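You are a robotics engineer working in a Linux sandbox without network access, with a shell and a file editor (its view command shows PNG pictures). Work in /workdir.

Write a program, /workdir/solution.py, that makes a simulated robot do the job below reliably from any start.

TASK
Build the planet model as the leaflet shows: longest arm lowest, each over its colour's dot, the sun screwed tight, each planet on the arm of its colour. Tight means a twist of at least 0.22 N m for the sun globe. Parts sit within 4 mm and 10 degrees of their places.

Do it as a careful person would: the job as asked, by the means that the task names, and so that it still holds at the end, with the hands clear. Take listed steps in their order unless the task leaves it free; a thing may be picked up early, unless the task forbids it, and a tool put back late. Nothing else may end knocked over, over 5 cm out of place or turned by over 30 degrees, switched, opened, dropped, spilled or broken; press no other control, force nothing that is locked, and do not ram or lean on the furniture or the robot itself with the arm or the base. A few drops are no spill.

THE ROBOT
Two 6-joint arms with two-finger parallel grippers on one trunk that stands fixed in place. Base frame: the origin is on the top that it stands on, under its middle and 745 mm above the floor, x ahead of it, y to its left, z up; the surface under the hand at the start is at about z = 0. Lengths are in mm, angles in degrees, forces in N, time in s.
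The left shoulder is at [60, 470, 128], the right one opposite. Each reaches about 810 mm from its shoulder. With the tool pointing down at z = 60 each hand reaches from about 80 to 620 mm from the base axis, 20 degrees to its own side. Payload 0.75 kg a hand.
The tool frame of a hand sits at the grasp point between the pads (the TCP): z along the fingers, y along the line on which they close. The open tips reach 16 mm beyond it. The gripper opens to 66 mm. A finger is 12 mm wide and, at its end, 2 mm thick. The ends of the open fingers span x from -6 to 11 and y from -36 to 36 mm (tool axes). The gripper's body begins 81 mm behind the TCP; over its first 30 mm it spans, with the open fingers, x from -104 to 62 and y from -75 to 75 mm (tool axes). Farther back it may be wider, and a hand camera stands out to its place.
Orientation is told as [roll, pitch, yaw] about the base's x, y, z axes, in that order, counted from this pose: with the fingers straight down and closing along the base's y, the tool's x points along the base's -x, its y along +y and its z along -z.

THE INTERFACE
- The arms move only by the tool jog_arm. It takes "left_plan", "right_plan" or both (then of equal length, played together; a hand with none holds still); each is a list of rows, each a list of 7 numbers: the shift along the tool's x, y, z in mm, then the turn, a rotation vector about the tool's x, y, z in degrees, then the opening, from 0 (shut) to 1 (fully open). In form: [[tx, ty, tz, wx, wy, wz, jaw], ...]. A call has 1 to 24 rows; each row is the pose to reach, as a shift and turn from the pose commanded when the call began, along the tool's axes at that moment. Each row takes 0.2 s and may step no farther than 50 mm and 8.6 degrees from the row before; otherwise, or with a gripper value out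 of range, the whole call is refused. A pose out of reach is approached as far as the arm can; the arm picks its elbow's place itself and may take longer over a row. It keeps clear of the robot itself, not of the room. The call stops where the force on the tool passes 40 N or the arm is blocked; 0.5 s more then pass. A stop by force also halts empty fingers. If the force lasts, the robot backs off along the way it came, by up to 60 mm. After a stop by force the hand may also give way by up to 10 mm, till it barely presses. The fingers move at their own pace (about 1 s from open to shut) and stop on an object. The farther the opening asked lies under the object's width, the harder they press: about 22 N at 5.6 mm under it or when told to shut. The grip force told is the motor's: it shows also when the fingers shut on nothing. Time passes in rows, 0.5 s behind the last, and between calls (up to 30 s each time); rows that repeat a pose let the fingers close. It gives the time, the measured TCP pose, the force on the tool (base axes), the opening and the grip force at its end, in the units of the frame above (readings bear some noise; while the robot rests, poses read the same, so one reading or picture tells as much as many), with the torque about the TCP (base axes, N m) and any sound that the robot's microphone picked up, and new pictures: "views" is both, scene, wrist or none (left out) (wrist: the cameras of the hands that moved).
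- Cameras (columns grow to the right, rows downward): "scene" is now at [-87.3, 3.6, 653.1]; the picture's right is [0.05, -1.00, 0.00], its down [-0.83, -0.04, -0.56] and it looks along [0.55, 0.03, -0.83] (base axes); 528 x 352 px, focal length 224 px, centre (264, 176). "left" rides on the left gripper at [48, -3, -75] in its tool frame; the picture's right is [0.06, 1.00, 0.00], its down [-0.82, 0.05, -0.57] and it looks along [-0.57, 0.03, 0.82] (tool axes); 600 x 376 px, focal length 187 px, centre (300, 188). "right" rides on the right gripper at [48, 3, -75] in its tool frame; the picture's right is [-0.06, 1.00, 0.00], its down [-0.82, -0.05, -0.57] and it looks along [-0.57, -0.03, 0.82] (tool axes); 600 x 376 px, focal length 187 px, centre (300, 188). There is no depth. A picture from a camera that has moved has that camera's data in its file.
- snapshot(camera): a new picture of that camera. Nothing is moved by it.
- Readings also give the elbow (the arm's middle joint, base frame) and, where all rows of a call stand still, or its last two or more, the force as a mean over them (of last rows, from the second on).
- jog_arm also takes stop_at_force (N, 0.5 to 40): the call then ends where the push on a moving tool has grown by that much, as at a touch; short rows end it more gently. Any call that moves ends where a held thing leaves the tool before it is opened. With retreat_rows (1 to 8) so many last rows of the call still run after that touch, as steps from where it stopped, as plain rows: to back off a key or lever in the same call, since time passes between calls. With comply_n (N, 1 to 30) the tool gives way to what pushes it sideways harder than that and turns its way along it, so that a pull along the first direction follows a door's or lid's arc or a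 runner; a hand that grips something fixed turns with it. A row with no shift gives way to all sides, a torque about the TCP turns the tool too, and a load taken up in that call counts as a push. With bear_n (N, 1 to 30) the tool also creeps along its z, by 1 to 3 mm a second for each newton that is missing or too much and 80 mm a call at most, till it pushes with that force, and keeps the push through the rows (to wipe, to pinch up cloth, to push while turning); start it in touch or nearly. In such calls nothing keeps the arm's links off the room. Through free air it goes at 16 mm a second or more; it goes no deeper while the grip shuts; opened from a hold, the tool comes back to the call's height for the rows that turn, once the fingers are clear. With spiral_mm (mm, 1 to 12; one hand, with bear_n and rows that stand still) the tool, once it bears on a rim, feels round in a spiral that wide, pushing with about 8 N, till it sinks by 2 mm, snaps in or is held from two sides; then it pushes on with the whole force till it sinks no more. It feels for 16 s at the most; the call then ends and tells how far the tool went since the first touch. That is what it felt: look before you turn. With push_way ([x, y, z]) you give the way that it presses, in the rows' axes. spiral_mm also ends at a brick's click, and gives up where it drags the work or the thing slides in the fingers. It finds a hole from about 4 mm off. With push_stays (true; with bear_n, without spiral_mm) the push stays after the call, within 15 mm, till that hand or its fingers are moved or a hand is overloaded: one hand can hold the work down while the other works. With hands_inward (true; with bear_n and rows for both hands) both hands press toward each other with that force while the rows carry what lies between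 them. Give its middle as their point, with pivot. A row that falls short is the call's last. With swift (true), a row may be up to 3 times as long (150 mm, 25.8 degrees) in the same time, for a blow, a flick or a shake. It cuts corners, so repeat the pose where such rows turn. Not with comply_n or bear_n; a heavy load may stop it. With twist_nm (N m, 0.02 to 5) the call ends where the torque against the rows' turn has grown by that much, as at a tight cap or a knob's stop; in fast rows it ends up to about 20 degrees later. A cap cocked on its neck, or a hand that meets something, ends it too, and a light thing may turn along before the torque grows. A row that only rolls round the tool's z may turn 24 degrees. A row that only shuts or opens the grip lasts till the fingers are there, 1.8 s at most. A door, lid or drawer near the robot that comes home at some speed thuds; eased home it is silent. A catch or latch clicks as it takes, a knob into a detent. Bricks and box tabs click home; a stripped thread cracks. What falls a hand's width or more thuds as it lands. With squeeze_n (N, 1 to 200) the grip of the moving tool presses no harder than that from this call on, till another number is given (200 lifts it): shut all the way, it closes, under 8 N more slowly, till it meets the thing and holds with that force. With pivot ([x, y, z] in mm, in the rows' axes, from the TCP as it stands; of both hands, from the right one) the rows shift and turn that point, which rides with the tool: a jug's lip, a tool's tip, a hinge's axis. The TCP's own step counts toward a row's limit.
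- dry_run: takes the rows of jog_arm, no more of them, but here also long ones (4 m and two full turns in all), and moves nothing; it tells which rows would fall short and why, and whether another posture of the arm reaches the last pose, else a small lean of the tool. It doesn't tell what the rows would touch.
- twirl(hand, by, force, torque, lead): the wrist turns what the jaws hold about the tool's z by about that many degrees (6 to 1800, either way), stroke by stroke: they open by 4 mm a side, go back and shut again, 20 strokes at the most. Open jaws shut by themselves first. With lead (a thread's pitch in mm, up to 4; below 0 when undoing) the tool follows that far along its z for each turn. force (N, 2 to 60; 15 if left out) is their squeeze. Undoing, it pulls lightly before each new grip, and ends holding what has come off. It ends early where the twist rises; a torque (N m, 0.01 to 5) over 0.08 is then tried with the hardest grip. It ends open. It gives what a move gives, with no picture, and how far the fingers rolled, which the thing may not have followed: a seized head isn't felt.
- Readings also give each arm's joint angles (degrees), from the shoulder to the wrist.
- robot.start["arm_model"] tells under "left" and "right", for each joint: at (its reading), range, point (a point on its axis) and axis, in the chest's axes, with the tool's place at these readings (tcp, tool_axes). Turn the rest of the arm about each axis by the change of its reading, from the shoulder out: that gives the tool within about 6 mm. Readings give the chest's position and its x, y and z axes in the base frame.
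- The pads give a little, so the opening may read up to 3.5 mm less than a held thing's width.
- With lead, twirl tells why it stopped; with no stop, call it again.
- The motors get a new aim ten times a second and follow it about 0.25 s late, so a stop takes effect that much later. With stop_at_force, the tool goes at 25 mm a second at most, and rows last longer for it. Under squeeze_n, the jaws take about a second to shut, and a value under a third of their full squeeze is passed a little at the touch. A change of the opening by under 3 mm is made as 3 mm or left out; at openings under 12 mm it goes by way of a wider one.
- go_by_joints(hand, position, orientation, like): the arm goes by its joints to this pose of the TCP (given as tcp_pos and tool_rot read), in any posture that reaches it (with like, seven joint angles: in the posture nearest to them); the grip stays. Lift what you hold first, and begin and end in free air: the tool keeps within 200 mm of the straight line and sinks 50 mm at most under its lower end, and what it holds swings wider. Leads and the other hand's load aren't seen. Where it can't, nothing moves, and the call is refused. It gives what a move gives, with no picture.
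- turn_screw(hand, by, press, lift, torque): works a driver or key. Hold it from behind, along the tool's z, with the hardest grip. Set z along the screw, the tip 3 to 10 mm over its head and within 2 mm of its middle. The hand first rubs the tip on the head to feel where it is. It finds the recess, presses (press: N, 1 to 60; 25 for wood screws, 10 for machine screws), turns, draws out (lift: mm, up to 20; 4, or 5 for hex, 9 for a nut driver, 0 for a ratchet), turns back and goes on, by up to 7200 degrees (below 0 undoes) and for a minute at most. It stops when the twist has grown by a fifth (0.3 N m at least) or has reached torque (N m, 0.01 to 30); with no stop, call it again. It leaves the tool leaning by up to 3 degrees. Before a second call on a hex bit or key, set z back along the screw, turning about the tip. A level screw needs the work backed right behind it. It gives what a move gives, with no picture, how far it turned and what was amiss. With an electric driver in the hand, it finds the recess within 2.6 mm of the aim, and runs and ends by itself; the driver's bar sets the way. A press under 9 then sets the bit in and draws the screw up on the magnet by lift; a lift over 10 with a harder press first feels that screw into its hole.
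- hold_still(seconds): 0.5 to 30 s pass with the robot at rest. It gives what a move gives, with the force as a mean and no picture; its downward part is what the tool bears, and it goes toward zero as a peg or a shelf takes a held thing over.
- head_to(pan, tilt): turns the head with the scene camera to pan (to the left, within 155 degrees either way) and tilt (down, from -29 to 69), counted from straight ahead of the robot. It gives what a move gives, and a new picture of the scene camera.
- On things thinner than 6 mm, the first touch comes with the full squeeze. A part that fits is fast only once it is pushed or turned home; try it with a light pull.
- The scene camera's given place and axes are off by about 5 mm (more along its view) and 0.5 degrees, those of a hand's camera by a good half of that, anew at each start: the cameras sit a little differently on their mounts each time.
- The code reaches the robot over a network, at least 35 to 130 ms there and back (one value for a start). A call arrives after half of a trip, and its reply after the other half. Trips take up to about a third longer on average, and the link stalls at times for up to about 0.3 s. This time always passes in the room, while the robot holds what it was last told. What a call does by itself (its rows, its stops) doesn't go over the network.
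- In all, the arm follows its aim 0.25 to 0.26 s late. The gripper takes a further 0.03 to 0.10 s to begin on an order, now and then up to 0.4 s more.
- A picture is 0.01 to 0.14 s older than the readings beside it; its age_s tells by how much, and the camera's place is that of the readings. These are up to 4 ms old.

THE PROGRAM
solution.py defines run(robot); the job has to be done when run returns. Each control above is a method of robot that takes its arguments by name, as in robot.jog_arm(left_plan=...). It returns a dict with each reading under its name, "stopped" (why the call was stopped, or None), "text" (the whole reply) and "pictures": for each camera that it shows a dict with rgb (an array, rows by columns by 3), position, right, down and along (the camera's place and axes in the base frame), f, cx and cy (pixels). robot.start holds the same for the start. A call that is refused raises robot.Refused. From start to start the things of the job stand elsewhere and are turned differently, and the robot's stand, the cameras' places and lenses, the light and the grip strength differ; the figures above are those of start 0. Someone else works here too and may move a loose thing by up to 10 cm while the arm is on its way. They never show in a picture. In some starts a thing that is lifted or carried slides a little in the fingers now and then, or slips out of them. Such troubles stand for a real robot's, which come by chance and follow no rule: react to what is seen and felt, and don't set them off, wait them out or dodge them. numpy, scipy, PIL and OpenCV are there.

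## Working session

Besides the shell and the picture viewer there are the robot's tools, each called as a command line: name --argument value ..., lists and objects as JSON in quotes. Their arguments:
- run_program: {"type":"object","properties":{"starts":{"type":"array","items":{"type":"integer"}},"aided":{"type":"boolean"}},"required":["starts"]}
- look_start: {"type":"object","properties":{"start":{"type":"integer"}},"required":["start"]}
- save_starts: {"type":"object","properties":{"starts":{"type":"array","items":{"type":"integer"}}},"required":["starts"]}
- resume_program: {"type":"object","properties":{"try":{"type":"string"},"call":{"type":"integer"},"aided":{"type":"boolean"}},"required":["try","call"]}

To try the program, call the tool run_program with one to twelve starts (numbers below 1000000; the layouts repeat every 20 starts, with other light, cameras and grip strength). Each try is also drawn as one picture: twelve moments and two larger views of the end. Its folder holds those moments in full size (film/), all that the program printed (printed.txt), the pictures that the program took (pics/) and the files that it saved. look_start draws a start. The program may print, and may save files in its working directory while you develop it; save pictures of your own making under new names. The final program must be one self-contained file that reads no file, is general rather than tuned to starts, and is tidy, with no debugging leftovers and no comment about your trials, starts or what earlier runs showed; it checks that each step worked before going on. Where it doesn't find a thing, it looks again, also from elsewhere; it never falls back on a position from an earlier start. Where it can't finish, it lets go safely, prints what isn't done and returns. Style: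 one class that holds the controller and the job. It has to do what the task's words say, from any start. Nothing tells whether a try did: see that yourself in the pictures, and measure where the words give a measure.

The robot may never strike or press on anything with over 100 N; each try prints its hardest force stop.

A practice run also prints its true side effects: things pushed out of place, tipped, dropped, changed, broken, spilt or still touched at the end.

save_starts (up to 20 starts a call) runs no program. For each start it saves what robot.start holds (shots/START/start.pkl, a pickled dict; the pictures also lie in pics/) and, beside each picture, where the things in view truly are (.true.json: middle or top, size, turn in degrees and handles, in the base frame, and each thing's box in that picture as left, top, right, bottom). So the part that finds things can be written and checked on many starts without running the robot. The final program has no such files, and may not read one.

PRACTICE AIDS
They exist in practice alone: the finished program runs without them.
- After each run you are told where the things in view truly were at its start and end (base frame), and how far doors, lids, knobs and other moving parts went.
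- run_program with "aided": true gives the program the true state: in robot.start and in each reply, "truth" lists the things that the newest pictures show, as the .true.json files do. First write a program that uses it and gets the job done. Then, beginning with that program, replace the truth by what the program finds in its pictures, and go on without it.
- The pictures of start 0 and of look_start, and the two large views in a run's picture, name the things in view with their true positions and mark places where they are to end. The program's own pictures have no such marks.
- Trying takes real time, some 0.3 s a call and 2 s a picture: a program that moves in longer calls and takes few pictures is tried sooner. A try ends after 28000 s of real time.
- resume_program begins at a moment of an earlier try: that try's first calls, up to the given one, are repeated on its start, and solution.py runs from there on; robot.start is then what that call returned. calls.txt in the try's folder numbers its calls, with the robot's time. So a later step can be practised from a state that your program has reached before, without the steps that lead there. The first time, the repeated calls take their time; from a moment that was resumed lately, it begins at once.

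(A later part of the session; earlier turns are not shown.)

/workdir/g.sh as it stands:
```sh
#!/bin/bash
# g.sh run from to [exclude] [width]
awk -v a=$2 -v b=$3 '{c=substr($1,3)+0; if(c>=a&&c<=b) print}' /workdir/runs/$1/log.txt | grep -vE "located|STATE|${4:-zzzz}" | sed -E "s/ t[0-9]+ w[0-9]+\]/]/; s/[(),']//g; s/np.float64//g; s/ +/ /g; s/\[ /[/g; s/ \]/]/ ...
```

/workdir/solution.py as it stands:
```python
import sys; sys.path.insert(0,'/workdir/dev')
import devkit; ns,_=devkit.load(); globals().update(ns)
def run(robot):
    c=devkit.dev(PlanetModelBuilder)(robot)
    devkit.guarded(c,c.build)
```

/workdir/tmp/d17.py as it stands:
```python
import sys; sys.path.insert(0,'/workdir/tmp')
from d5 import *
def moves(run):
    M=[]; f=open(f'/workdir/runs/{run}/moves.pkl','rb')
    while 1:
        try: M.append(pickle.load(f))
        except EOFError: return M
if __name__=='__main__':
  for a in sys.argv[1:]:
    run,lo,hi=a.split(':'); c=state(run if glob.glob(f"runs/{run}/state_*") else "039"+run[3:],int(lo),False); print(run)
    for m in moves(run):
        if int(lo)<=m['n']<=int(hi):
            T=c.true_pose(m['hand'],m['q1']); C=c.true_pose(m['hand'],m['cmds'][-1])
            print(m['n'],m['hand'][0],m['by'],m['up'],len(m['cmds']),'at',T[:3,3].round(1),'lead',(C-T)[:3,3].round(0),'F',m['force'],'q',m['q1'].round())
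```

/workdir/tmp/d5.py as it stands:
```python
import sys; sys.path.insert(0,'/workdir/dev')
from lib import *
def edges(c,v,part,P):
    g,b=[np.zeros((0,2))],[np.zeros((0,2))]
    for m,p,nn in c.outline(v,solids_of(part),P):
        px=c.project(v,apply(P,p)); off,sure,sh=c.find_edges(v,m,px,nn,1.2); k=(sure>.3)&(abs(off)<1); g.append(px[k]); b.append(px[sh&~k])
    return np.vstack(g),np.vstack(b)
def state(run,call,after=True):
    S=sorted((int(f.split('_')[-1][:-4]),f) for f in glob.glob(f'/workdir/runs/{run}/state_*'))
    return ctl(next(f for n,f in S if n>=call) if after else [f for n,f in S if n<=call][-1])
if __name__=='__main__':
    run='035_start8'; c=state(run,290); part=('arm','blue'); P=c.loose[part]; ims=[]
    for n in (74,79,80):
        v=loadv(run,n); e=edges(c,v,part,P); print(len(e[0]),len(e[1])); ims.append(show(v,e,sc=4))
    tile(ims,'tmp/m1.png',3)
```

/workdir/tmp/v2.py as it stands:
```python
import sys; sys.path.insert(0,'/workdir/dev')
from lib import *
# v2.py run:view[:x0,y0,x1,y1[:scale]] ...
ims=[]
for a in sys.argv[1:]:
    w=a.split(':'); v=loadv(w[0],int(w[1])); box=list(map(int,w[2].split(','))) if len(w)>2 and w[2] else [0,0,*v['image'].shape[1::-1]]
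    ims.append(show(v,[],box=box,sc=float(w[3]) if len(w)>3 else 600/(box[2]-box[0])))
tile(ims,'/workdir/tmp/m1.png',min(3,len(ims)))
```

```bash
cd /workdir; ./g.sh 046_start178 505 625 "foot|socket" 130; python tmp/d17.py 046_start178:527:535 046_start178:541:546 | cut -c1-120; ./g.sh 046_start162 900 1150 "foot|socket|at grip" 130 | grep teal; python tmp/v2.py 046_start178:110 046_start178:111 046_start178:112
```

```text
[c510 v106] at grip [0.17 0.2 0.29]
[c511 v106] gripped globe sun 46.1 48.0 33.1
[c514 v107] held globe sun [4.99 -0.13 8.4] [-0.42 -0.01 -0.91] -164.44 0.51 46.1 0
[c517 v107] TROUBLE the right hand was stopped: stopped in row 8 right hand: the held thing left the tool; the commanded pose is n
[c524 v109] peg sun [-0.02 -0.97 0.26] 1.94 -0.51 0.01
[c527 v111] peg sun [-0.05 -0.98 0.2] 4.06 -0.55 0.01
[c529 v112] pick globe sun [508.83 -284.98 23.43] [509.08 -284.72 22.86] [508.93 -284.77 23.1] 0.67 68.9
[c533 v112] at grip [-0.21 1.01 7.21]
[c533 v112] TROUBLE the fingers cant get down to the sun
[c539 v114] peg sun [-0.01 -1. 0.01] 4.14 -0.69 0.01
[c541 v115] pick globe sun [508.97 -284.98 23.3] [508.79 -284.99 23.34] [508.85 -285.01 23.29] 0.59 92.44
[c545 v115] at grip [2.41 -1.62 9.37]
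[c545 v115] TROUBLE the fingers cant get down to the sun
[c552 v117] peg sun [0. -0.99 0.16] 3.24 -0.49 0.01
[c555 v118] pick globe sun [508.79 -284.84 23.51] [508.41 -284.81 22.74] [508.59 -284.66 23.23] 0.79 70.44
[c559 v118] at grip [0.06 -0.08 5.02]
[c559 v118] TROUBLE the fingers cant get down to the sun
[c566 v120] peg sun [-0.02 -0.97 0.26] 4.48 -0.16 0.01
[c568 v121] pick globe sun [508.84 -284.95 23.93] [508.88 -284.86 23.08] [508.82 -284.93 23.47] 0.56 68.97
[c571 v121] at grip [0.22 -0.77 4.45]
[c571 v121] TROUBLE the fingers cant get down to the sun
[c577 v123] peg sun [-0.02 -0.97 0.26] 3.56 -0.73 0.01
[c579 v124] pick globe sun [508.9 -284.82 23.21] [508.65 -284.74 23.39] [508.66 -284.75 23.36] 0.68 68.46
[c585 v124] at grip [0.13 -0.74 0.49]
[c586 v124] gripped globe sun 45.2 48.0 32.5
[c589 v125] held globe sun [1.65 -0.28 7.26] [0.75 -0.54 -0.39] -126.7 0.82 45.2 0
[c591 v126] held globe sun [1.69 -0.32 7.28] [0.75 -0.54 -0.39] -127.08 0.82 45.2 0
[c594 v126] put down globe sun [137.9 -193.64 23.19] 67.06
[c600 v128] peg sun [0.04 0.76 0.65] 2.24 -2.73 0.0
[c602 v129] pick globe sun [139.61 -193.24 21.32] [139.71 -192.97 20.95] [139.7 -192.99 20.94] 0.68 55.43
[c611 v129] at grip [0.67 0.17 -0.4]
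[c612 v129] gripped globe sun 46.1 48.0 32.8
[c615 v130] held globe sun [2.65 -0.1 6.61] [-0.66 0.02 -0.75] -87.36 0.74 46.1 0
[c617 v131] base 0.84 [262.73 -4.84 -1.37] 148.66 0.13
[c617 v131] held globe sun [2.56 -0.07 6.56] [-0.66 0.02 -0.75] -87.61 0.6 46.1 0
[c620 v132] held globe sun [2.59 -0.09 6.57] [-0.66 0.02 -0.75] -86.92 0.57 46.1 0
046_start178
527 r travel look_at 20 at [ 477.1 -284.2  110.4] lead [ 0.  1. 19.] F [12.9, 6.0, 1.6] q [26. 20. 86. -4. 71. 30.]
528 r travel pick 12 at [ 506.7 -286.1   76.5] lead [5. 0. 6.] F [-10.7, -4.4, -1.0] q [ 23.  25.  84.   0.  65. -18.]
530 r pick fetch 2 at [ 506.8 -286.4   76. ] lead [5. 0. 7.] F [-8.7, -3.7, 0.2] q [ 22.  25.  84.   1.  65. -19.]
531 r glide close_on 6 at [ 507.6 -286.4   51.4] lead [1. 2. 2.] F [2.9, 1.2, 3.6] q [ 23.  27.  86.   0.  61. -18.]
532 r settle close_on 1 at [ 508.4 -285.8   50.9] lead [2. 3. 5.] F [-4.8, -1.9, 2.4] q [ 23.  27.  86.   1.  60. -19.]
533 r glide close_on 7 at [ 509.7 -285.4   37.4] lead [ 0.  3. -5.] F [-7.6, -3.2, 14.2] q [ 23.  28.  87.   0.  58. -18
534 r glide recover 21 at [ 510.  -284.7  163.5] lead [ 0. -0. 24.] F [-1.2, -0.7, -6.1] q [ 23.  22.  73.   0.  79. -17
046_start178
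542 r pick fetch 2 at [ 509.9 -283.5   75. ] lead [2. 1. 8.] F [-7.5, -3.7, 0.2] q [26. 28. 80. -7. 70. 66.]
543 r glide close_on 4 at [ 509.  -283.9   52.2] lead [-1. -1.  2.] F [3.5, 2.3, 4.3] q [26. 30. 82. -7. 66. 66.]
544 r settle close_on 1 at [ 508.5 -284.2   51.7] lead [-0. -1.  3.] F [-0.4, -1.2, 2.6] q [26. 30. 82. -7. 66. 66.]
545 r glide close_on 7 at [ 511.8 -285.6   40.1] lead [-1. -2. -8.] F [-0.2, 0.6, 19.2] q [25. 30. 83. -7. 64. 66.]
546 r glide recover 20 at [ 511.8 -285.   162.4] lead [ 0. -1. 25.] F [-1.8, -0.4, -7.1] q [25. 25. 69. -7. 84. 64.]
[c927 v189] peg teal [0. 0. 1.] 0.0 13.9 0.0
[c985 v190] pick globe teal [169.62 -399.09 27.9] [170.72 -398.23 27.05] [170.64 -398.33 27.02] 0.89 0.0
[c995 v190] gripped globe teal 26.3 28.0 22.1
[c998 v191] held globe teal [0.93 0. 8.38] [0.12 -0. -0.99] -149.82 0.88 26.3 1
[c999 v192] held globe teal [0.93 0. 8.38] [0.12 -0. -0.99] -149.82 0.46 26.3 2
[c1002 v192] put down globe teal [393.5 -193.46 22.8] 28.53
[c1008 v194] peg teal [0.55 -0.18 -0.81] 5.97 -0.52 0.0
[c1010 v195] pick globe teal [421.13 -192.86 13.48] [421.57 -193.31 13.53] [421.42 -193.24 13.76] 0.9 145.74
[c1016 v195] gripped globe teal 26.3 28.0 21.7
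[c1019 v196] held globe teal [1.65 0. 8.86] [-0.56 -0.01 0.83] 25.47 0.88 26.3 1
[c1020 v197] held globe teal [1.65 0. 8.86] [-0.56 -0.01 0.83] 25.47 0.85 26.3 2
[c1023 v197] put down globe teal [394.29 -192.78 14.64] 110.67
[c1030 v199] peg teal [0.91 0.29 -0.28] 7.12 -0.74 0.0
[c1032 v200] pick globe teal [391.1 -192.92 13.17] [391.32 -193.14 13.31] [391.13 -193.18 13.5] 0.8 113.52
[c1040 v200] gripped globe teal 26.3 28.0 22.1
[c1043 v201] held globe teal [2.43 0. 9.11] [-0.75 -0.01 0.67] -24.49 0.74 26.3 1
[c1044 v202] held globe teal [2.43 0. 9.11] [-0.75 -0.01 0.67] -24.49 0.7 26.3 2
[c1047 v202] put down globe teal [395.5 -192.4 13.91] 96.14
[c1054 v204] peg teal [0.91 0.29 -0.28] 7.19 -0.61 0.0
[c1056 v205] pick globe teal [397.8 -192.46 13.37] [397.93 -192.42 13.91] [397.91 -192.45 13.85] 0.8 115.09
[c1064 v205] gripped globe teal 26.3 28.0 22.0
[c1067 v206] held globe teal [2.33 0. 8.27] [-0.73 0. 0.68] -24.69 0.74 26.3 1
[c1068 v207] held globe teal [2.33 0. 8.27] [-0.73 0. 0.68] -24.69 0.69 26.3 2
[c1071 v207] put down globe teal [393.8 -190.97 14.08] 97.32
[c1078 v209] peg teal [0.81 0.41 0.42] 7.55 -0.3 0.0
[c1080 v210] pick globe teal [385.28 -194.75 13.73] [385.5 -195.17 13.19] [385.51 -195.07 13.42] 0.8 58.55
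[c1086 v210] gripped globe teal 26.3 28.0 22.1
[c1089 v211] held globe teal [1.63 0.01 7.9] [-0.56 0.2 -0.81] -159.63 0.71 26.3 0
[c1091 v212] held globe teal [1.54 0.05 7.85] [-0.56 0.21 -0.8] -160.16 0.85 26.3 0
[c1095 v213] held globe teal [1.56 0.08 7.86] [-0.56 0.2 -0.81] -160.21 0.88 26.3 0
[c1121 v215] mounted globe teal [0.02 -0.56 2.07] 0.8
```

View /workdir/tmp/m1.png

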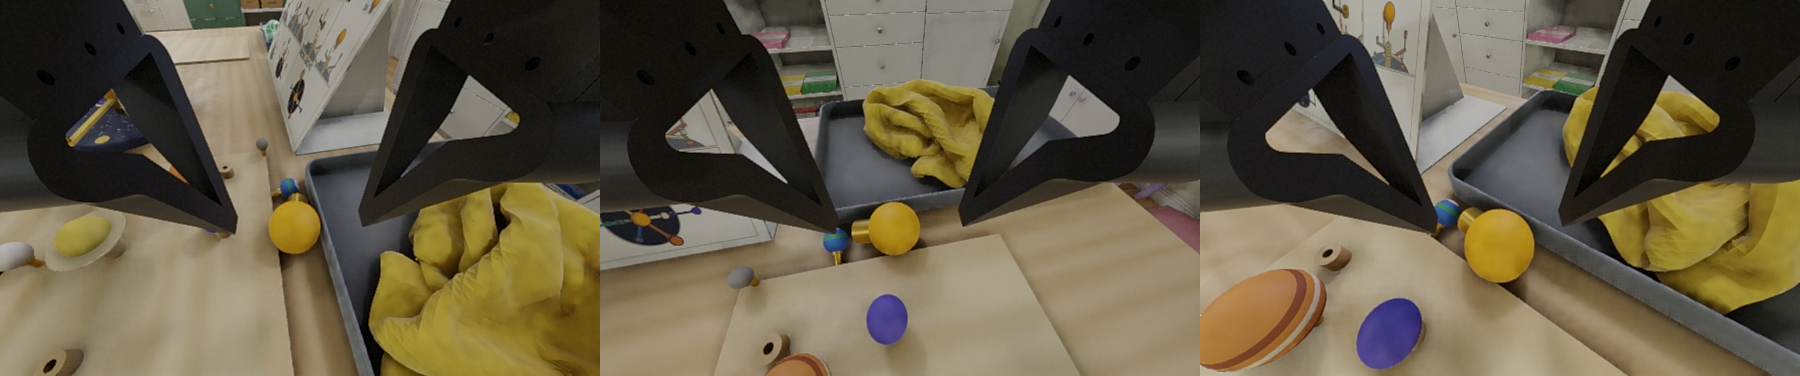

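```bash
cd /workdir; python dev/build.py && cp tmp/final.py solution.py && cp tmp/final.py tmp/final_046.py; python -c "import ast,sys; ast.parse(open('solution.py').read()); import solution; print('ok')"; grep -nE "note|checkpoint|truth|open\(|pickle|# log|print\(|^import|^from|^class " solution.py; echo; grep -nE "^\s*#" solution.py | grep -v -- "-----" | cut -c1-150; tail -12 solution.py; python -m pyflakes solution.py 2>&1 | head
```

```text
2140 lines; longest 120 over 130: 0
ok
5:import re
6:from contextlib import suppress
7:from itertools import product
9:import cv2
10:import numpy as np
11:from numpy.linalg import inv, norm
12:from scipy import ndimage
13:from scipy.optimize import least_squares
14:from scipy.spatial.transform import Rotation
264:class Trouble(Exception):
268:class PlanetModelBuilder:
2095:            print(f"Gave up on {name_of(part)}: {self.trouble or 'no grip serves to mount it'}")
2135:        print("Not done: " + ", ".join(left) if left else "The planet model is built.")

17:# the spread of three values that a fit is to leave alone
20:# how far each joint misses its aim when it is nudged
23:# within this distance of a shoulder or the mast, the hand may meet the robot's own body
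25:# sections of a finger in the tool's axes: z, from x, to x, from y, to y (y from the pad outward)
27:# the outline of an open finger's end as the hand's camera sees it, and the x at which the pads grip best
30:# the gripper as boxes (from, to) in the tool's axes, mirrored in y; the first five ride with the fingers
35:# turn of the view, its slant from the vertical, its distance, and the sideways tip of the hand
43:# half the size of the kit's two boards, the holders on the globes' board and the hubs' places on the arms' board
49:# colour: (direction on the disc, distance of the dot from the post, colour of the dot)
57:# colour: (distance from the hub to the cup, height of the cup's rim), lowest arm first
62:# colour: radius
66:# the wrist's stroke in screwing, and the twist (N m) that the sun is tightened to
68:# how far from its arm's direction the hand may stand off a planet's cup, to keep clear of the sun
74:# material: (hue, its spread, least saturation), with the disc's white dot as neutral
79:# the globes that aren't of one colour, and their colours
277:        # loose parts in the room's frame, mounted parts in the base's frame, each hand's part in its tool's frame
281:        # how many pictures in a row have failed to show the held part well
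292:            # the joints' offsets (6), the arm's shift (3) and the camera's offset on its mount (6)
791:        # contrasts as the eye sees them, to choose an edge, and in linear light, to place it
840:        # white and grey are told from pale wood by being bluer than the wood around them
1071:        # a ball that is clear of the ground stands on its peg, unless the peg shows plainly elsewhere
1677:            # a foot that ought to show, and doesn't, is behind its ball
1940:                # stiff so far above its seat, the sun is cocked on its thread: undo it by a stroke
                self.install(part)
            if self.attempt(self.review) and all(map(self.done, PARTS)):
                break
        for _ in range(4):
            if self.attempt(self.stand_clear):
                break
        left = [name_of(part) for part in PARTS if not self.done(part)]
        print("Not done: " + ", ".join(left) if left else "The planet model is built.")


def run(robot):
    PlanetModelBuilder(robot).build()
python3.13: No module named pyflakes
```

```bash
cd /workdir; python - <<'E'
import ast,re
src=open('solution.py').read(); t=ast.parse(src)
loads={n.id for n in ast.walk(t) if isinstance(n,ast.Name) and isinstance(n.ctx,ast.Load)}|{n.attr for n in ast.walk(t) if isinstance(n,ast.Attribute) and isinstance(n.ctx,ast.Load)}
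top={n.id for s in t.body if isinstance(s,ast.Assign) for x in s.targets for n in ast.walk(x) if isinstance(n,ast.Name)}
fs=[f for f in ast.walk(t) if isinstance(f,ast.FunctionDef)]
print('unused top',top-loads,'unused funcs',{f.name for f in fs}-loads)
for f in fs:
    st={n.id for n in ast.walk(f) if isinstance(n,ast.Name) and isinstance(n.ctx,ast.Store)}|{a.arg for a in f.args.args}
    ld={n.id for n in ast.walk(f) if isinstance(n,ast.Name) and isinstance(n.ctx,ast.Load)}
    if st-ld-{'_'}: print(f.name,st-ld-{'_'})
E
```

```text
unused top set() unused funcs {'__init__'}
```

run_program --starts '[60,61,62,63,64,65,66,67,68,69]'

```text
start 60: the program ran to its end; ended at 1806 s after 1111 calls; force stops 0; side effects: none; picture: runs/047_start60/film.png
truly, at the start (base frame, mm): planet model base middle [354.0, 97.0, 60.0], turned -38.0 degrees; purple planet arm middle [302.0, 352.0, 55.0], turned 1.0 degrees; neptune globe middle [364.0, -173.0, 27.0], turned 107.0 degrees; teal planet arm middle [292.0, 468.0, 50.0], turned 1.0 degrees; uranus globe middle [183.0, -440.0, 10.0], turned -36.0 degrees; yellow planet arm middle [286.0, 294.0, 44.0], turned 1.0 degrees; saturn globe middle [340.0, -265.0, 33.0], turned -180.0 degrees; orange planet arm middle [277.0, 410.0, 39.0], turned 1.0 degrees; jupiter globe middle [422.0, -147.0, 34.0], turned 142.0 degrees; red planet arm middle [443.0, 412.0, 33.0], turned -179.0 degrees; mars globe middle [255.0, -298.0, 23.0], turned -67.0 degrees; blue planet arm middle [451.0, 296.0, 28.0], turned -179.0 degrees; earth globe middle [340.0, -345.0, 27.0], turned -180.0 degrees; white planet arm middle [455.0, 470.0, 22.0], turned -179.0 degrees; venus globe middle [191.0, -185.0, 25.0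], turned 175.0 degrees; grey planet arm middle [463.0, 354.0, 17.0], turned -179.0 degrees
truly, at the end (base frame, mm): planet model base middle [260.0, -14.0, 60.0], turned 149.0 degrees; purple planet arm middle [196.0, 24.0, 65.0], turned 149.0 degrees; neptune globe middle [127.0, 66.0, 121.0], turned 157.0 degrees; teal planet arm middle [317.0, -49.0, 71.0], turned -31.0 degrees; uranus globe middle [380.0, -86.0, 121.0], turned 34.0 degrees; yellow planet arm middle [259.0, -73.0, 76.0], turned -91.0 degrees; saturn globe middle [258.0, -138.0, 124.0], turned -162.0 degrees; orange planet arm middle [260.0, 36.0, 82.0], turned 90.0 degrees; jupiter globe middle [261.0, 94.0, 127.0], turned 166.0 degrees; red planet arm middle [223.0, -36.0, 87.0], turned -150.0 degrees; mars globe middle [181.0, -60.0, 116.0], turned -34.0 degrees; blue planet arm middle [292.0, 4.0, 92.0], turned 29.0 degrees; earth globe middle [329.0, 25.0, 118.0], turned -120.0 degrees; white planet arm middle [234.0, 1.0, 98.0], turned 150.0 degrees; venus globe middle [203.0, 19.0, 118.0], turned 164.0 degrees; grey planet arm middle [280.0, -27.0, 103.0], turned -32.0 degrees
The planet model is built.

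start 61: the program ran to its end; ended at 1446 s after 889 calls; force stops 0; side effects: none; picture: runs/047_start61/film.png
truly, at the start (base frame, mm): planet model base middle [284.0, 14.0, 60.0], turned -110.0 degrees; purple planet arm middle [270.0, 298.0, 55.0], turned -2.0 degrees; neptune globe middle [445.0, -184.0, 19.0], turned -119.0 degrees; teal planet arm middle [265.0, 415.0, 50.0], turned -2.0 degrees; uranus globe middle [195.0, -232.0, 18.0], turned 29.0 degrees; yellow planet arm middle [252.0, 241.0, 44.0], turned -2.0 degrees; saturn globe middle [340.0, -315.0, 33.0], turned 180.0 degrees; orange planet arm middle [248.0, 357.0, 39.0], turned -2.0 degrees; jupiter globe middle [459.0, -245.0, 34.0], turned 70.0 degrees; red planet arm middle [414.0, 352.0, 33.0], turned 178.0 degrees; mars globe middle [238.0, -357.0, 23.0], turned 170.0 degrees; blue planet arm middle [417.0, 236.0, 28.0], turned 178.0 degrees; earth globe middle [386.0, -219.0, 25.0], turned -158.0 degrees; white planet arm middle [429.0, 410.0, 22.0], turned 178.0 degrees; venus globe middle [291.0, -371.0, 25.0], turned -154.0 degrees; grey planet arm middle [432.0, 293.0, 17.0], turned 178.0 degrees
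truly, at the end (base frame, mm): planet model base middle [262.0, -3.0, 60.0], turned 150.0 degrees; purple planet arm middle [197.0, 36.0, 65.0], turned 149.0 degrees; neptune globe middle [128.0, 78.0, 121.0], turned -28.0 degrees; teal planet arm middle [319.0, -36.0, 71.0], turned -30.0 degrees; uranus globe middle [383.0, -73.0, 121.0], turned 65.0 degrees; yellow planet arm middle [261.0, -61.0, 76.0], turned -90.0 degrees; saturn globe middle [262.0, -126.0, 124.0], turned -131.0 degrees; orange planet arm middle [261.0, 48.0, 82.0], turned 90.0 degrees; jupiter globe middle [261.0, 106.0, 127.0], turned 99.0 degrees; red planet arm middle [225.0, -24.0, 87.0], turned -150.0 degrees; mars globe middle [182.0, -48.0, 116.0], turned -148.0 degrees; blue planet arm middle [293.0, 15.0, 92.0], turned 30.0 degrees; earth globe middle [330.0, 37.0, 118.0], turned -148.0 degrees; white planet arm middle [236.0, 13.0, 98.0], turned 149.0 degrees; venus globe middle [205.0, 31.0, 118.0], turned -132.0 degrees; grey planet arm middle [282.0, -15.0, 103.0], turned -31.0 degrees
The planet model is built.

start 62: the program ran to its end; ended at 1625 s after 1014 calls; force stops 0; side effects: none; picture: runs/047_start62/film.png
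truly, at the start (base frame, mm): planet model base middle [311.0, -67.0, 60.0], turned 73.0 degrees; purple planet arm middle [263.0, 249.0, 55.0], turned -4.0 degrees; neptune globe middle [360.0, -309.0, 27.0], turned -7.0 degrees; teal planet arm middle [224.0, 377.0, 50.0], turned -7.0 degrees; uranus globe middle [165.0, -393.0, 20.0], turned 112.0 degrees; yellow planet arm middle [192.0, 200.0, 44.0], turned 172.0 degrees; saturn globe middle [340.0, -365.0, 33.0], turned 180.0 degrees; orange planet arm middle [243.0, 308.0, 39.0], turned -4.0 degrees; jupiter globe middle [440.0, -234.0, 26.0], turned -79.0 degrees; red planet arm middle [341.0, 155.0, 34.0], turned 104.0 degrees; mars globe middle [175.0, -272.0, 7.0], turned 78.0 degrees; blue planet arm middle [436.0, 150.0, 29.0], turned 45.0 degrees; earth globe middle [494.0, -331.0, 17.0], turned -15.0 degrees; white planet arm middle [426.0, 355.0, 22.0], turned 176.0 degrees; venus globe middle [200.0, -318.0, 25.0], turned -64.0 degrees; grey planet arm middle [425.0, 239.0, 17.0], turned 176.0 degrees
truly, at the end (base frame, mm): planet model base middle [265.0, -14.0, 60.0], turned 142.0 degrees; purple planet arm middle [207.0, 33.0, 65.0], turned 141.0 degrees; neptune globe middle [143.0, 85.0, 121.0], turned 107.0 degrees; teal planet arm middle [318.0, -54.0, 71.0], turned -37.0 degrees; uranus globe middle [376.0, -99.0, 121.0], turned 104.0 degrees; yellow planet arm middle [257.0, -72.0, 76.0], turned -98.0 degrees; saturn globe middle [248.0, -137.0, 124.0], turned -154.0 degrees; orange planet arm middle [271.0, 37.0, 82.0], turned 83.0 degrees; jupiter globe middle [278.0, 93.0, 127.0], turned -56.0 degrees; red planet arm middle [225.0, -30.0, 87.0], turned -157.0 degrees; mars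 globe middle [180.0, -49.0, 116.0], turned -57.0 degrees; blue planet arm middle [298.0, 0.0, 92.0], turned 22.0 degrees; earth globe middle [337.0, 16.0, 118.0], turned 67.0 degrees; white planet arm middle [241.0, 4.0, 98.0], turned 142.0 degrees; venus globe middle [213.0, 27.0, 118.0], turned -59.0 degrees; grey planet arm middle [283.0, -28.0, 103.0], turned -39.0 degrees
The planet model is built.

start 63: the program ran to its end; ended at 1557 s after 919 calls; force stops 0; side effects: none; picture: runs/047_start63/film.png
truly, at the start (base frame, mm): planet model base middle [282.0, 113.0, 60.0], turned 89.0 degrees; purple planet arm middle [285.0, 346.0, 55.0], turned 0.0 degrees; neptune globe middle [331.0, -331.0, 27.0], turned 70.0 degrees; teal planet arm middle [277.0, 462.0, 50.0], turned 0.0 degrees; uranus globe middle [274.0, -167.0, 28.0], turned -123.0 degrees; yellow planet arm middle [118.0, 299.0, 36.0], turned 122.0 degrees; saturn globe middle [340.0, -265.0, 33.0], turned -180.0 degrees; orange planet arm middle [261.0, 404.0, 39.0], turned 0.0 degrees; jupiter globe middle [427.0, -215.0, 34.0], turned -77.0 degrees; red planet arm middle [427.0, 404.0, 33.0], turned 180.0 degrees; mars globe middle [174.0, -301.0, 15.0], turned 3.0 degrees; blue planet arm middle [476.0, 258.0, 29.0], turned 122.0 degrees; earth globe middle [376.0, -199.0, 25.0], turned -87.0 degrees; white planet arm middle [440.0, 462.0, 22.0], turned 180.0 degrees; venus globe middle [274.0, -260.0, 25.0], turned -114.0 degrees; grey planet arm middle [447.0, 346.0, 17.0], turned 180.0 degrees
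truly, at the end (base frame, mm): planet model base middle [250.0, -17.0, 60.0], turned 27.0 degrees; purple planet arm middle [316.0, 17.0, 65.0], turned 28.0 degrees; neptune globe middle [388.0, 55.0, 121.0], turned 145.0 degrees; teal planet arm middle [191.0, -48.0, 71.0], turned -153.0 degrees; uranus globe middle [126.0, -82.0, 121.0], turned -96.0 degrees; yellow planet arm middle [201.0, 15.0, 76.0], turned 147.0 degrees; saturn globe middle [147.0, 50.0, 124.0], turned -126.0 degrees; orange planet arm middle [293.0, -45.0, 82.0], turned -33.0 degrees; jupiter globe middle [341.0, -75.0, 127.0], turned -51.0 degrees; red planet arm middle [252.0, 25.0, 87.0], turned 87.0 degrees; mars globe middle [255.0, 74.0, 116.0], turned 27.0 degrees; blue planet arm middle [249.0, -54.0, 92.0], turned -93.0 degrees; earth globe middle [247.0, -96.0, 118.0], turned -50.0 degrees; white planet arm middle [277.0, -4.0, 98.0], turned 27.0 degrees; venus globe middle [309.0, 12.0, 118.0], turned -46.0 degrees; grey planet arm middle [230.0, -28.0, 103.0], turned -153.0 degrees
The planet model is built.

start 64: the program ran to its end; ended at 1655 s after 1044 calls; force stops 0; side effects: none; picture: runs/047_start64/film.png
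truly, at the start (base frame, mm): planet model base middle [260.0, 91.0, 60.0], turned -174.0 degrees; purple planet arm middle [269.0, 368.0, 55.0], turned -11.0 degrees; neptune globe middle [440.0, -265.0, 29.0], turned 180.0 degrees; teal planet arm middle [284.0, 484.0, 50.0], turned -11.0 degrees; uranus globe middle [197.0, -364.0, 28.0], turned 150.0 degrees; yellow planet arm middle [173.0, 321.0, 44.0], turned -179.0 degrees; saturn globe middle [340.0, -265.0, 33.0], turned 180.0 degrees; orange planet arm middle [257.0, 430.0, 39.0], turned -11.0 degrees; jupiter globe middle [384.0, -180.0, 34.0], turned 59.0 degrees; red planet arm middle [420.0, 398.0, 33.0], turned 169.0 degrees; mars globe middle [258.0, -192.0, 23.0], turned 44.0 degrees; blue planet arm middle [387.0, 257.0, 28.0], turned -20.0 degrees; earth globe middle [340.0, -345.0, 27.0], turned 180.0 degrees; white planet arm middle [444.0, 452.0, 22.0], turned 169.0 degrees; venus globe middle [167.0, -183.0, 17.0], turned -103.0 degrees; grey planet arm middle [428.0, 337.0, 17.0], turned 169.0 degrees
truly, at the end (base frame, mm): planet model base middle [255.0, -13.0, 60.0], turned 145.0 degrees; purple planet arm middle [195.0, 30.0, 65.0], turned 144.0 degrees; neptune globe middle [128.0, 78.0, 121.0], turned -106.0 degrees; teal planet arm middle [310.0, -52.0, 71.0], turned -35.0 degrees; uranus globe middle [370.0, -94.0, 121.0], turned -104.0 degrees; yellow planet arm middle [250.0, -72.0, 76.0], turned -95.0 degrees; saturn globe middle [244.0, -137.0, 124.0], turned -133.0 degrees; orange planet arm middle [259.0, 37.0, 82.0], turned 85.0 degrees; jupiter globe middle [263.0, 95.0, 127.0], turned 63.0 degrees; red planet arm middle [216.0, -31.0, 87.0], turned -155.0 degrees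; mars globe middle [171.0, -52.0, 116.0], turned 20.0 degrees; blue planet arm middle [288.0, 2.0, 92.0], turned 25.0 degrees; earth globe middle [326.0, 20.0, 118.0], turned -117.0 degrees; white planet arm middle [231.0, 4.0, 98.0], turned 144.0 degrees; venus globe middle [202.0, 25.0, 118.0], turned -107.0 degrees; grey planet arm middle [274.0, -27.0, 103.0], turned -36.0 degrees
The planet model is built.

start 65: the program ran to its end; ended at 1664 s after 1024 calls; force stops 0; side effects: none; picture: runs/047_start65/film.png
truly, at the start (base frame, mm): planet model base middle [266.0, 121.0, 60.0], turned -116.0 degrees; purple planet arm middle [277.0, 426.0, 55.0], turned -2.0 degrees; neptune globe middle [440.0, -215.0, 29.0], turned 180.0 degrees; teal planet arm middle [274.0, 542.0, 50.0], turned -2.0 degrees; uranus globe middle [146.0, -215.0, 20.0], turned -24.0 degrees; yellow planet arm middle [258.0, 369.0, 44.0], turned -2.0 degrees; saturn globe middle [340.0, -215.0, 33.0], turned 180.0 degrees; orange planet arm middle [255.0, 485.0, 39.0], turned -2.0 degrees; jupiter globe middle [428.0, -86.0, 26.0], turned -2.0 degrees; red planet arm middle [421.0, 478.0, 33.0], turned 178.0 degrees; mars globe middle [144.0, -293.0, 15.0], turned -41.0 degrees; blue planet arm middle [395.0, 361.0, 28.0], turned -19.0 degrees; earth globe middle [340.0, -295.0, 27.0], turned 180.0 degrees; white planet arm middle [437.0, 535.0, 22.0], turned 178.0 degrees; venus globe middle [215.0, -314.0, 25.0], turned -129.0 degrees; grey planet arm middle [438.0, 419.0, 17.0], turned 178.0 degrees
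truly, at the end (base frame, mm): planet model base middle [265.0, 20.0, 60.0], turned 143.0 degrees; purple planet arm middle [207.0, 66.0, 65.0], turned 142.0 degrees; neptune globe middle [143.0, 116.0, 121.0], turned -116.0 degrees; teal planet arm middle [318.0, -21.0, 71.0], turned -37.0 degrees; uranus globe middle [377.0, -65.0, 121.0], turned -50.0 degrees; yellow planet arm middle [258.0, -39.0, 76.0], turned -97.0 degrees; saturn globe middle [249.0, -103.0, 124.0], turned -148.0 degrees; orange planet arm middle [272.0, 70.0, 82.0], turned 83.0 degrees; jupiter globe middle [279.0, 127.0, 127.0], turned -37.0 degrees; red planet arm middle [226.0, 3.0, 87.0], turned -157.0 degrees; mars globe middle [180.0, -16.0, 116.0], turned -6.0 degrees; blue planet arm middle [299.0, 34.0, 92.0], turned 23.0 degrees; earth globe middle [338.0, 50.0, 118.0], turned -119.0 degrees; white planet arm middle [242.0, 38.0, 98.0], turned 143.0 degrees; venus globe middle [213.0, 60.0, 118.0], turned -130.0 degrees; grey planet arm middle [284.0, 5.0, 103.0], turned -38.0 degrees
The planet model is built.

start 66: the program ran to its end; ended at 1700 s after 1043 calls; force stops 0; side effects: none; picture: runs/047_start66/film.png
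truly, at the start (base frame, mm): planet model base middle [344.0, 36.0, 60.0], turned -82.0 degrees; purple planet arm middle [294.0, 362.0, 55.0], turned -3.0 degrees; neptune globe middle [473.0, -202.0, 27.0], turned -146.0 degrees; teal planet arm middle [291.0, 478.0, 50.0], turned -3.0 degrees; uranus globe middle [236.0, -381.0, 28.0], turned 59.0 degrees; yellow planet arm middle [275.0, 305.0, 44.0], turned -3.0 degrees; saturn globe middle [340.0, -265.0, 33.0], turned 180.0 degrees; orange planet arm middle [272.0, 421.0, 39.0], turned -3.0 degrees; jupiter globe middle [354.0, -139.0, 26.0], turned 12.0 degrees; red planet arm middle [438.0, 413.0, 33.0], turned 177.0 degrees; mars globe middle [284.0, -208.0, 23.0], turned 154.0 degrees; blue planet arm middle [392.0, 232.0, 20.0], turned -163.0 degrees; earth globe middle [323.0, -326.0, 25.0], turned -22.0 degrees; white planet arm middle [454.0, 470.0, 22.0], turned 177.0 degrees; venus globe middle [200.0, -302.0, 25.0], turned -77.0 degrees; grey planet arm middle [455.0, 354.0, 17.0], turned 177.0 degrees
truly, at the end (base frame, mm): planet model base middle [268.0, -10.0, 60.0], turned 146.0 degrees; purple planet arm middle [206.0, 33.0, 65.0], turned 145.0 degrees; neptune globe middle [140.0, 80.0, 121.0], turned -72.0 degrees; teal planet arm middle [323.0, -47.0, 71.0], turned -34.0 degrees; uranus globe middle [383.0, -88.0, 121.0], turned 53.0 degrees; yellow planet arm middle [263.0, -68.0, 76.0], turned -94.0 degrees; saturn globe middle [259.0, -133.0, 124.0], turned -135.0 degrees; orange planet arm middle [271.0, 41.0, 82.0], turned 87.0 degrees; jupiter globe middle [274.0, 99.0, 127.0], turned -13.0 degrees; red planet arm middle [229.0, -28.0, 87.0], turned -154.0 degrees; mars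 globe middle [185.0, -50.0, 116.0], turned -178.0 degrees; blue planet arm middle [300.0, 6.0, 92.0], turned 26.0 degrees; earth globe middle [339.0, 25.0, 118.0], turned -76.0 degrees; white planet arm middle [243.0, 7.0, 98.0], turned 145.0 degrees; venus globe middle [214.0, 28.0, 118.0], turned 143.0 degrees; grey planet arm middle [287.0, -23.0, 103.0], turned -35.0 degrees
The planet model is built.

start 67: the program ran to its end; ended at 1810 s after 1802 calls; force stops 0; side effects: none; picture: runs/047_start67/film.png
truly, at the start (base frame, mm): planet model base middle [311.0, -7.0, 60.0], turned 158.0 degrees; purple planet arm middle [285.0, 248.0, 55.0], turned -2.0 degrees; neptune globe middle [403.0, -232.0, 19.0], turned 145.0 degrees; teal planet arm middle [281.0, 364.0, 50.0], turned -2.0 degrees; uranus globe middle [286.0, -271.0, 28.0], turned -104.0 degrees; yellow planet arm middle [267.0, 191.0, 44.0], turned -2.0 degrees; saturn globe middle [340.0, -365.0, 33.0], turned 180.0 degrees; orange planet arm middle [139.0, 260.0, 31.0], turned -93.0 degrees; jupiter globe middle [488.0, -253.0, 34.0], turned 20.0 degrees; red planet arm middle [429.0, 301.0, 33.0], turned 178.0 degrees; mars globe middle [178.0, -441.0, 15.0], turned -29.0 degrees; blue planet arm middle [431.0, 185.0, 28.0], turned 178.0 degrees; earth globe middle [399.0, -324.0, 25.0], turned -83.0 degrees; white planet arm middle [444.0, 359.0, 22.0], turned 178.0 degrees; venus globe middle [265.0, -331.0, 25.0], turned -98.0 degrees; grey planet arm middle [446.0, 243.0, 17.0], turned 178.0 degrees
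truly, at the end (base frame, mm): planet model base middle [274.0, -23.0, 60.0], turned 145.0 degrees; purple planet arm middle [213.0, 20.0, 65.0], turned 145.0 degrees; neptune globe middle [146.0, 66.0, 121.0], turned -153.0 degrees; teal planet arm middle [329.0, -60.0, 71.0], turned -34.0 degrees; uranus globe middle [390.0, -101.0, 121.0], turned -97.0 degrees; yellow planet arm middle [269.0, -81.0, 76.0], turned -95.0 degrees; saturn globe middle [264.0, -146.0, 124.0], turned -124.0 degrees; orange planet arm middle [278.0, 28.0, 82.0], turned 86.0 degrees; jupiter globe middle [282.0, 85.0, 127.0], turned 48.0 degrees; red planet arm middle [235.0, -41.0, 87.0], turned -155.0 degrees; mars globe middle [191.0, -62.0, 116.0], turned -149.0 degrees; blue planet arm middle [307.0, -7.0, 92.0], turned 25.0 degrees; earth globe middle [345.0, 11.0, 118.0], turned -11.0 degrees; white planet arm middle [250.0, -6.0, 98.0], turned 145.0 degrees; venus globe middle [220.0, 15.0, 118.0], turned -82.0 degrees; grey planet arm middle [293.0, -36.0, 103.0], turned -35.0 degrees
The planet model is built.

start 68: the program ran to its end; ended at 1463 s after 918 calls; force stops 0; side effects: none; picture: runs/047_start68/film.png
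truly, at the start (base frame, mm): planet model base middle [326.0, -76.0, 60.0], turned -96.0 degrees; purple planet arm middle [302.0, 247.0, 55.0], turned 0.0 degrees; neptune globe middle [421.0, -314.0, 27.0], turned 131.0 degrees; teal planet arm middle [293.0, 363.0, 50.0], turned 0.0 degrees; uranus globe middle [186.0, -366.0, 20.0], turned 3.0 degrees; yellow planet arm middle [286.0, 188.0, 44.0], turned 0.0 degrees; saturn globe middle [340.0, -365.0, 33.0], turned 180.0 degrees; orange planet arm middle [121.0, 244.0, 31.0], turned -104.0 degrees; jupiter globe middle [488.0, -334.0, 34.0], turned -8.0 degrees; red planet arm middle [443.0, 305.0, 33.0], turned -180.0 degrees; mars globe middle [273.0, -291.0, 23.0], turned -174.0 degrees; blue planet arm middle [451.0, 189.0, 28.0], turned -180.0 degrees; earth globe middle [448.0, -257.0, 25.0], turned -43.0 degrees; white planet arm middle [456.0, 363.0, 22.0], turned -180.0 degrees; venus globe middle [209.0, -310.0, 25.0], turned -132.0 degrees; grey planet arm middle [463.0, 247.0, 17.0], turned -180.0 degrees
truly, at the end (base frame, mm): planet model base middle [257.0, -18.0, 60.0], turned 143.0 degrees; purple planet arm middle [198.0, 28.0, 65.0], turned 142.0 degrees; neptune globe middle [134.0, 78.0, 121.0], turned -154.0 degrees; teal planet arm middle [310.0, -58.0, 71.0], turned -37.0 degrees; uranus globe middle [369.0, -102.0, 121.0], turned -114.0 degrees; yellow planet arm middle [250.0, -76.0, 76.0], turned -97.0 degrees; saturn globe middle [242.0, -141.0, 124.0], turned -118.0 degrees; orange planet arm middle [263.0, 33.0, 82.0], turned 83.0 degrees; jupiter globe middle [270.0, 90.0, 127.0], turned 24.0 degrees; red planet arm middle [218.0, -35.0, 87.0], turned -157.0 degrees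; mars globe middle [173.0, -54.0, 116.0], turned -133.0 degrees; blue planet arm middle [290.0, -4.0, 92.0], turned 23.0 degrees; earth globe middle [329.0, 13.0, 118.0], turned 9.0 degrees; white planet arm middle [234.0, 1.0, 98.0], turned 142.0 degrees; venus globe middle [205.0, 23.0, 118.0], turned -139.0 degrees; grey planet arm middle [275.0, -32.0, 103.0], turned -38.0 degrees
The planet model is built.

start 69: the program ran to its end; ended at 1559 s after 986 calls; force stops 0; side effects: none; picture: runs/047_start69/film.png
truly, at the start (base frame, mm): planet model base middle [244.0, -44.0, 60.0], turned -78.0 degrees; purple planet arm middle [104.0, 316.0, 47.0], turned -119.0 degrees; neptune globe middle [390.0, -293.0, 27.0], turned 61.0 degrees; teal planet arm middle [277.0, 362.0, 50.0], turned 0.0 degrees; uranus globe middle [181.0, -400.0, 20.0], turned 15.0 degrees; yellow planet arm middle [269.0, 188.0, 44.0], turned 0.0 degrees; saturn globe middle [369.0, -227.0, 23.0], turned -87.0 degrees; orange planet arm middle [254.0, 262.0, 39.0], turned -153.0 degrees; jupiter globe middle [487.0, -285.0, 34.0], turned -149.0 degrees; red planet arm middle [427.0, 304.0, 33.0], turned 180.0 degrees; mars globe middle [295.0, -470.0, 23.0], turned 84.0 degrees; blue planet arm middle [441.0, 158.0, 29.0], turned 124.0 degrees; earth globe middle [434.0, -323.0, 25.0], turned 6.0 degrees; white planet arm middle [440.0, 362.0, 22.0], turned 180.0 degrees; venus globe middle [261.0, -345.0, 25.0], turned 73.0 degrees; grey planet arm middle [447.0, 246.0, 17.0], turned 180.0 degrees
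truly, at the end (base frame, mm): planet model base middle [264.0, -13.0, 60.0], turned 140.0 degrees; purple planet arm middle [208.0, 36.0, 65.0], turned 139.0 degrees; neptune globe middle [147.0, 90.0, 121.0], turned 132.0 degrees; teal planet arm middle [316.0, -55.0, 71.0], turned -39.0 degrees; uranus globe middle [372.0, -102.0, 121.0], turned -116.0 degrees; yellow planet arm middle [254.0, -71.0, 76.0], turned -100.0 degrees; saturn globe middle [243.0, -135.0, 124.0], turned -39.0 degrees; orange planet arm middle [272.0, 37.0, 82.0], turned 81.0 degrees; jupiter globe middle [282.0, 94.0, 127.0], turned -127.0 degrees; red planet arm middle [224.0, -28.0, 87.0], turned -160.0 degrees; mars globe middle [178.0, -45.0, 116.0], turned 155.0 degrees; blue planet arm middle [298.0, 0.0, 92.0], turned 20.0 degrees; earth globe middle [338.0, 15.0, 118.0], turned 49.0 degrees; white planet arm middle [241.0, 6.0, 98.0], turned 140.0 degrees; venus globe middle [213.0, 29.0, 118.0], turned 81.0 degrees; grey planet arm middle [282.0, -28.0, 103.0], turned -41.0 degrees
The planet model is built.
```

```bash
cd /workdir; ls runs/047_start60/film | tr '\n' ' '; ls runs/047_start60/pics | tail -4 | tr '\n' ' '; echo; for d in runs/047*; do echo "$d dry $(grep -c dry_run $d/calls.txt) gbj $(grep go_by $d/calls.txt | awk '{printf "%s ", $1}')"; done; awk '/dry_run/{n++; if(!s)s=$1; t=$2; next} {if(n>15) print s,n,t; n=0; s=0}' runs/047_start67/calls.txt; python - <<'E'
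import cv2,glob
for f in sorted(glob.glob('/workdir/runs/047_start60/film/*'))[-3:]+['/workdir/runs/047_start60/film.png']: print(f,cv2.imread(f).shape if f.endswith(('png','jpg')) else '')
E
```

```text
00_0s.png 01_51s.png 02_107s.png 03_170s.png 04_273s.png 05_426s.png 06_653s.png 07_857s.png 08_1055s.png 09_1234s.png 10_1519s.png 11_1806s.png 996_right.json 996_right.png 999_right.json 999_right.png 
runs/047_start60 dry 32 gbj 1 2 76 77 80 81 485 486 491 492 541 542 1084 1085 
runs/047_start61 dry 30 gbj 1 2 501 502 
runs/047_start62 dry 93 gbj 1 2 490 491 
runs/047_start63 dry 33 gbj 1 2 85 86 519 520 
runs/047_start64 dry 64 gbj 1 2 585 586 765 766 
runs/047_start65 dry 65 gbj 1 2 626 627 896 897 
runs/047_start66 dry 39 gbj 1 2 79 80 83 84 291 292 295 296 583 584 689 690 
runs/047_start67 dry 762 gbj 1 2 424 425 525 526 1049 1050 1331 1332 
runs/047_start68 dry 43 gbj 1 2 482 483 
runs/047_start69 dry 68 gbj 1 2 577 578 
776 272 1329.4
1058 272 1381.8
1339 199 1423.5
/workdir/runs/047_start60/film/09_1234s.png (400, 640, 3)
/workdir/runs/047_start60/film/10_1519s.png (400, 640, 3)
/workdir/runs/047_start60/film/11_1806s.png (400, 640, 3)
/workdir/runs/047_start60/film.png (1000, 1280, 3)
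```

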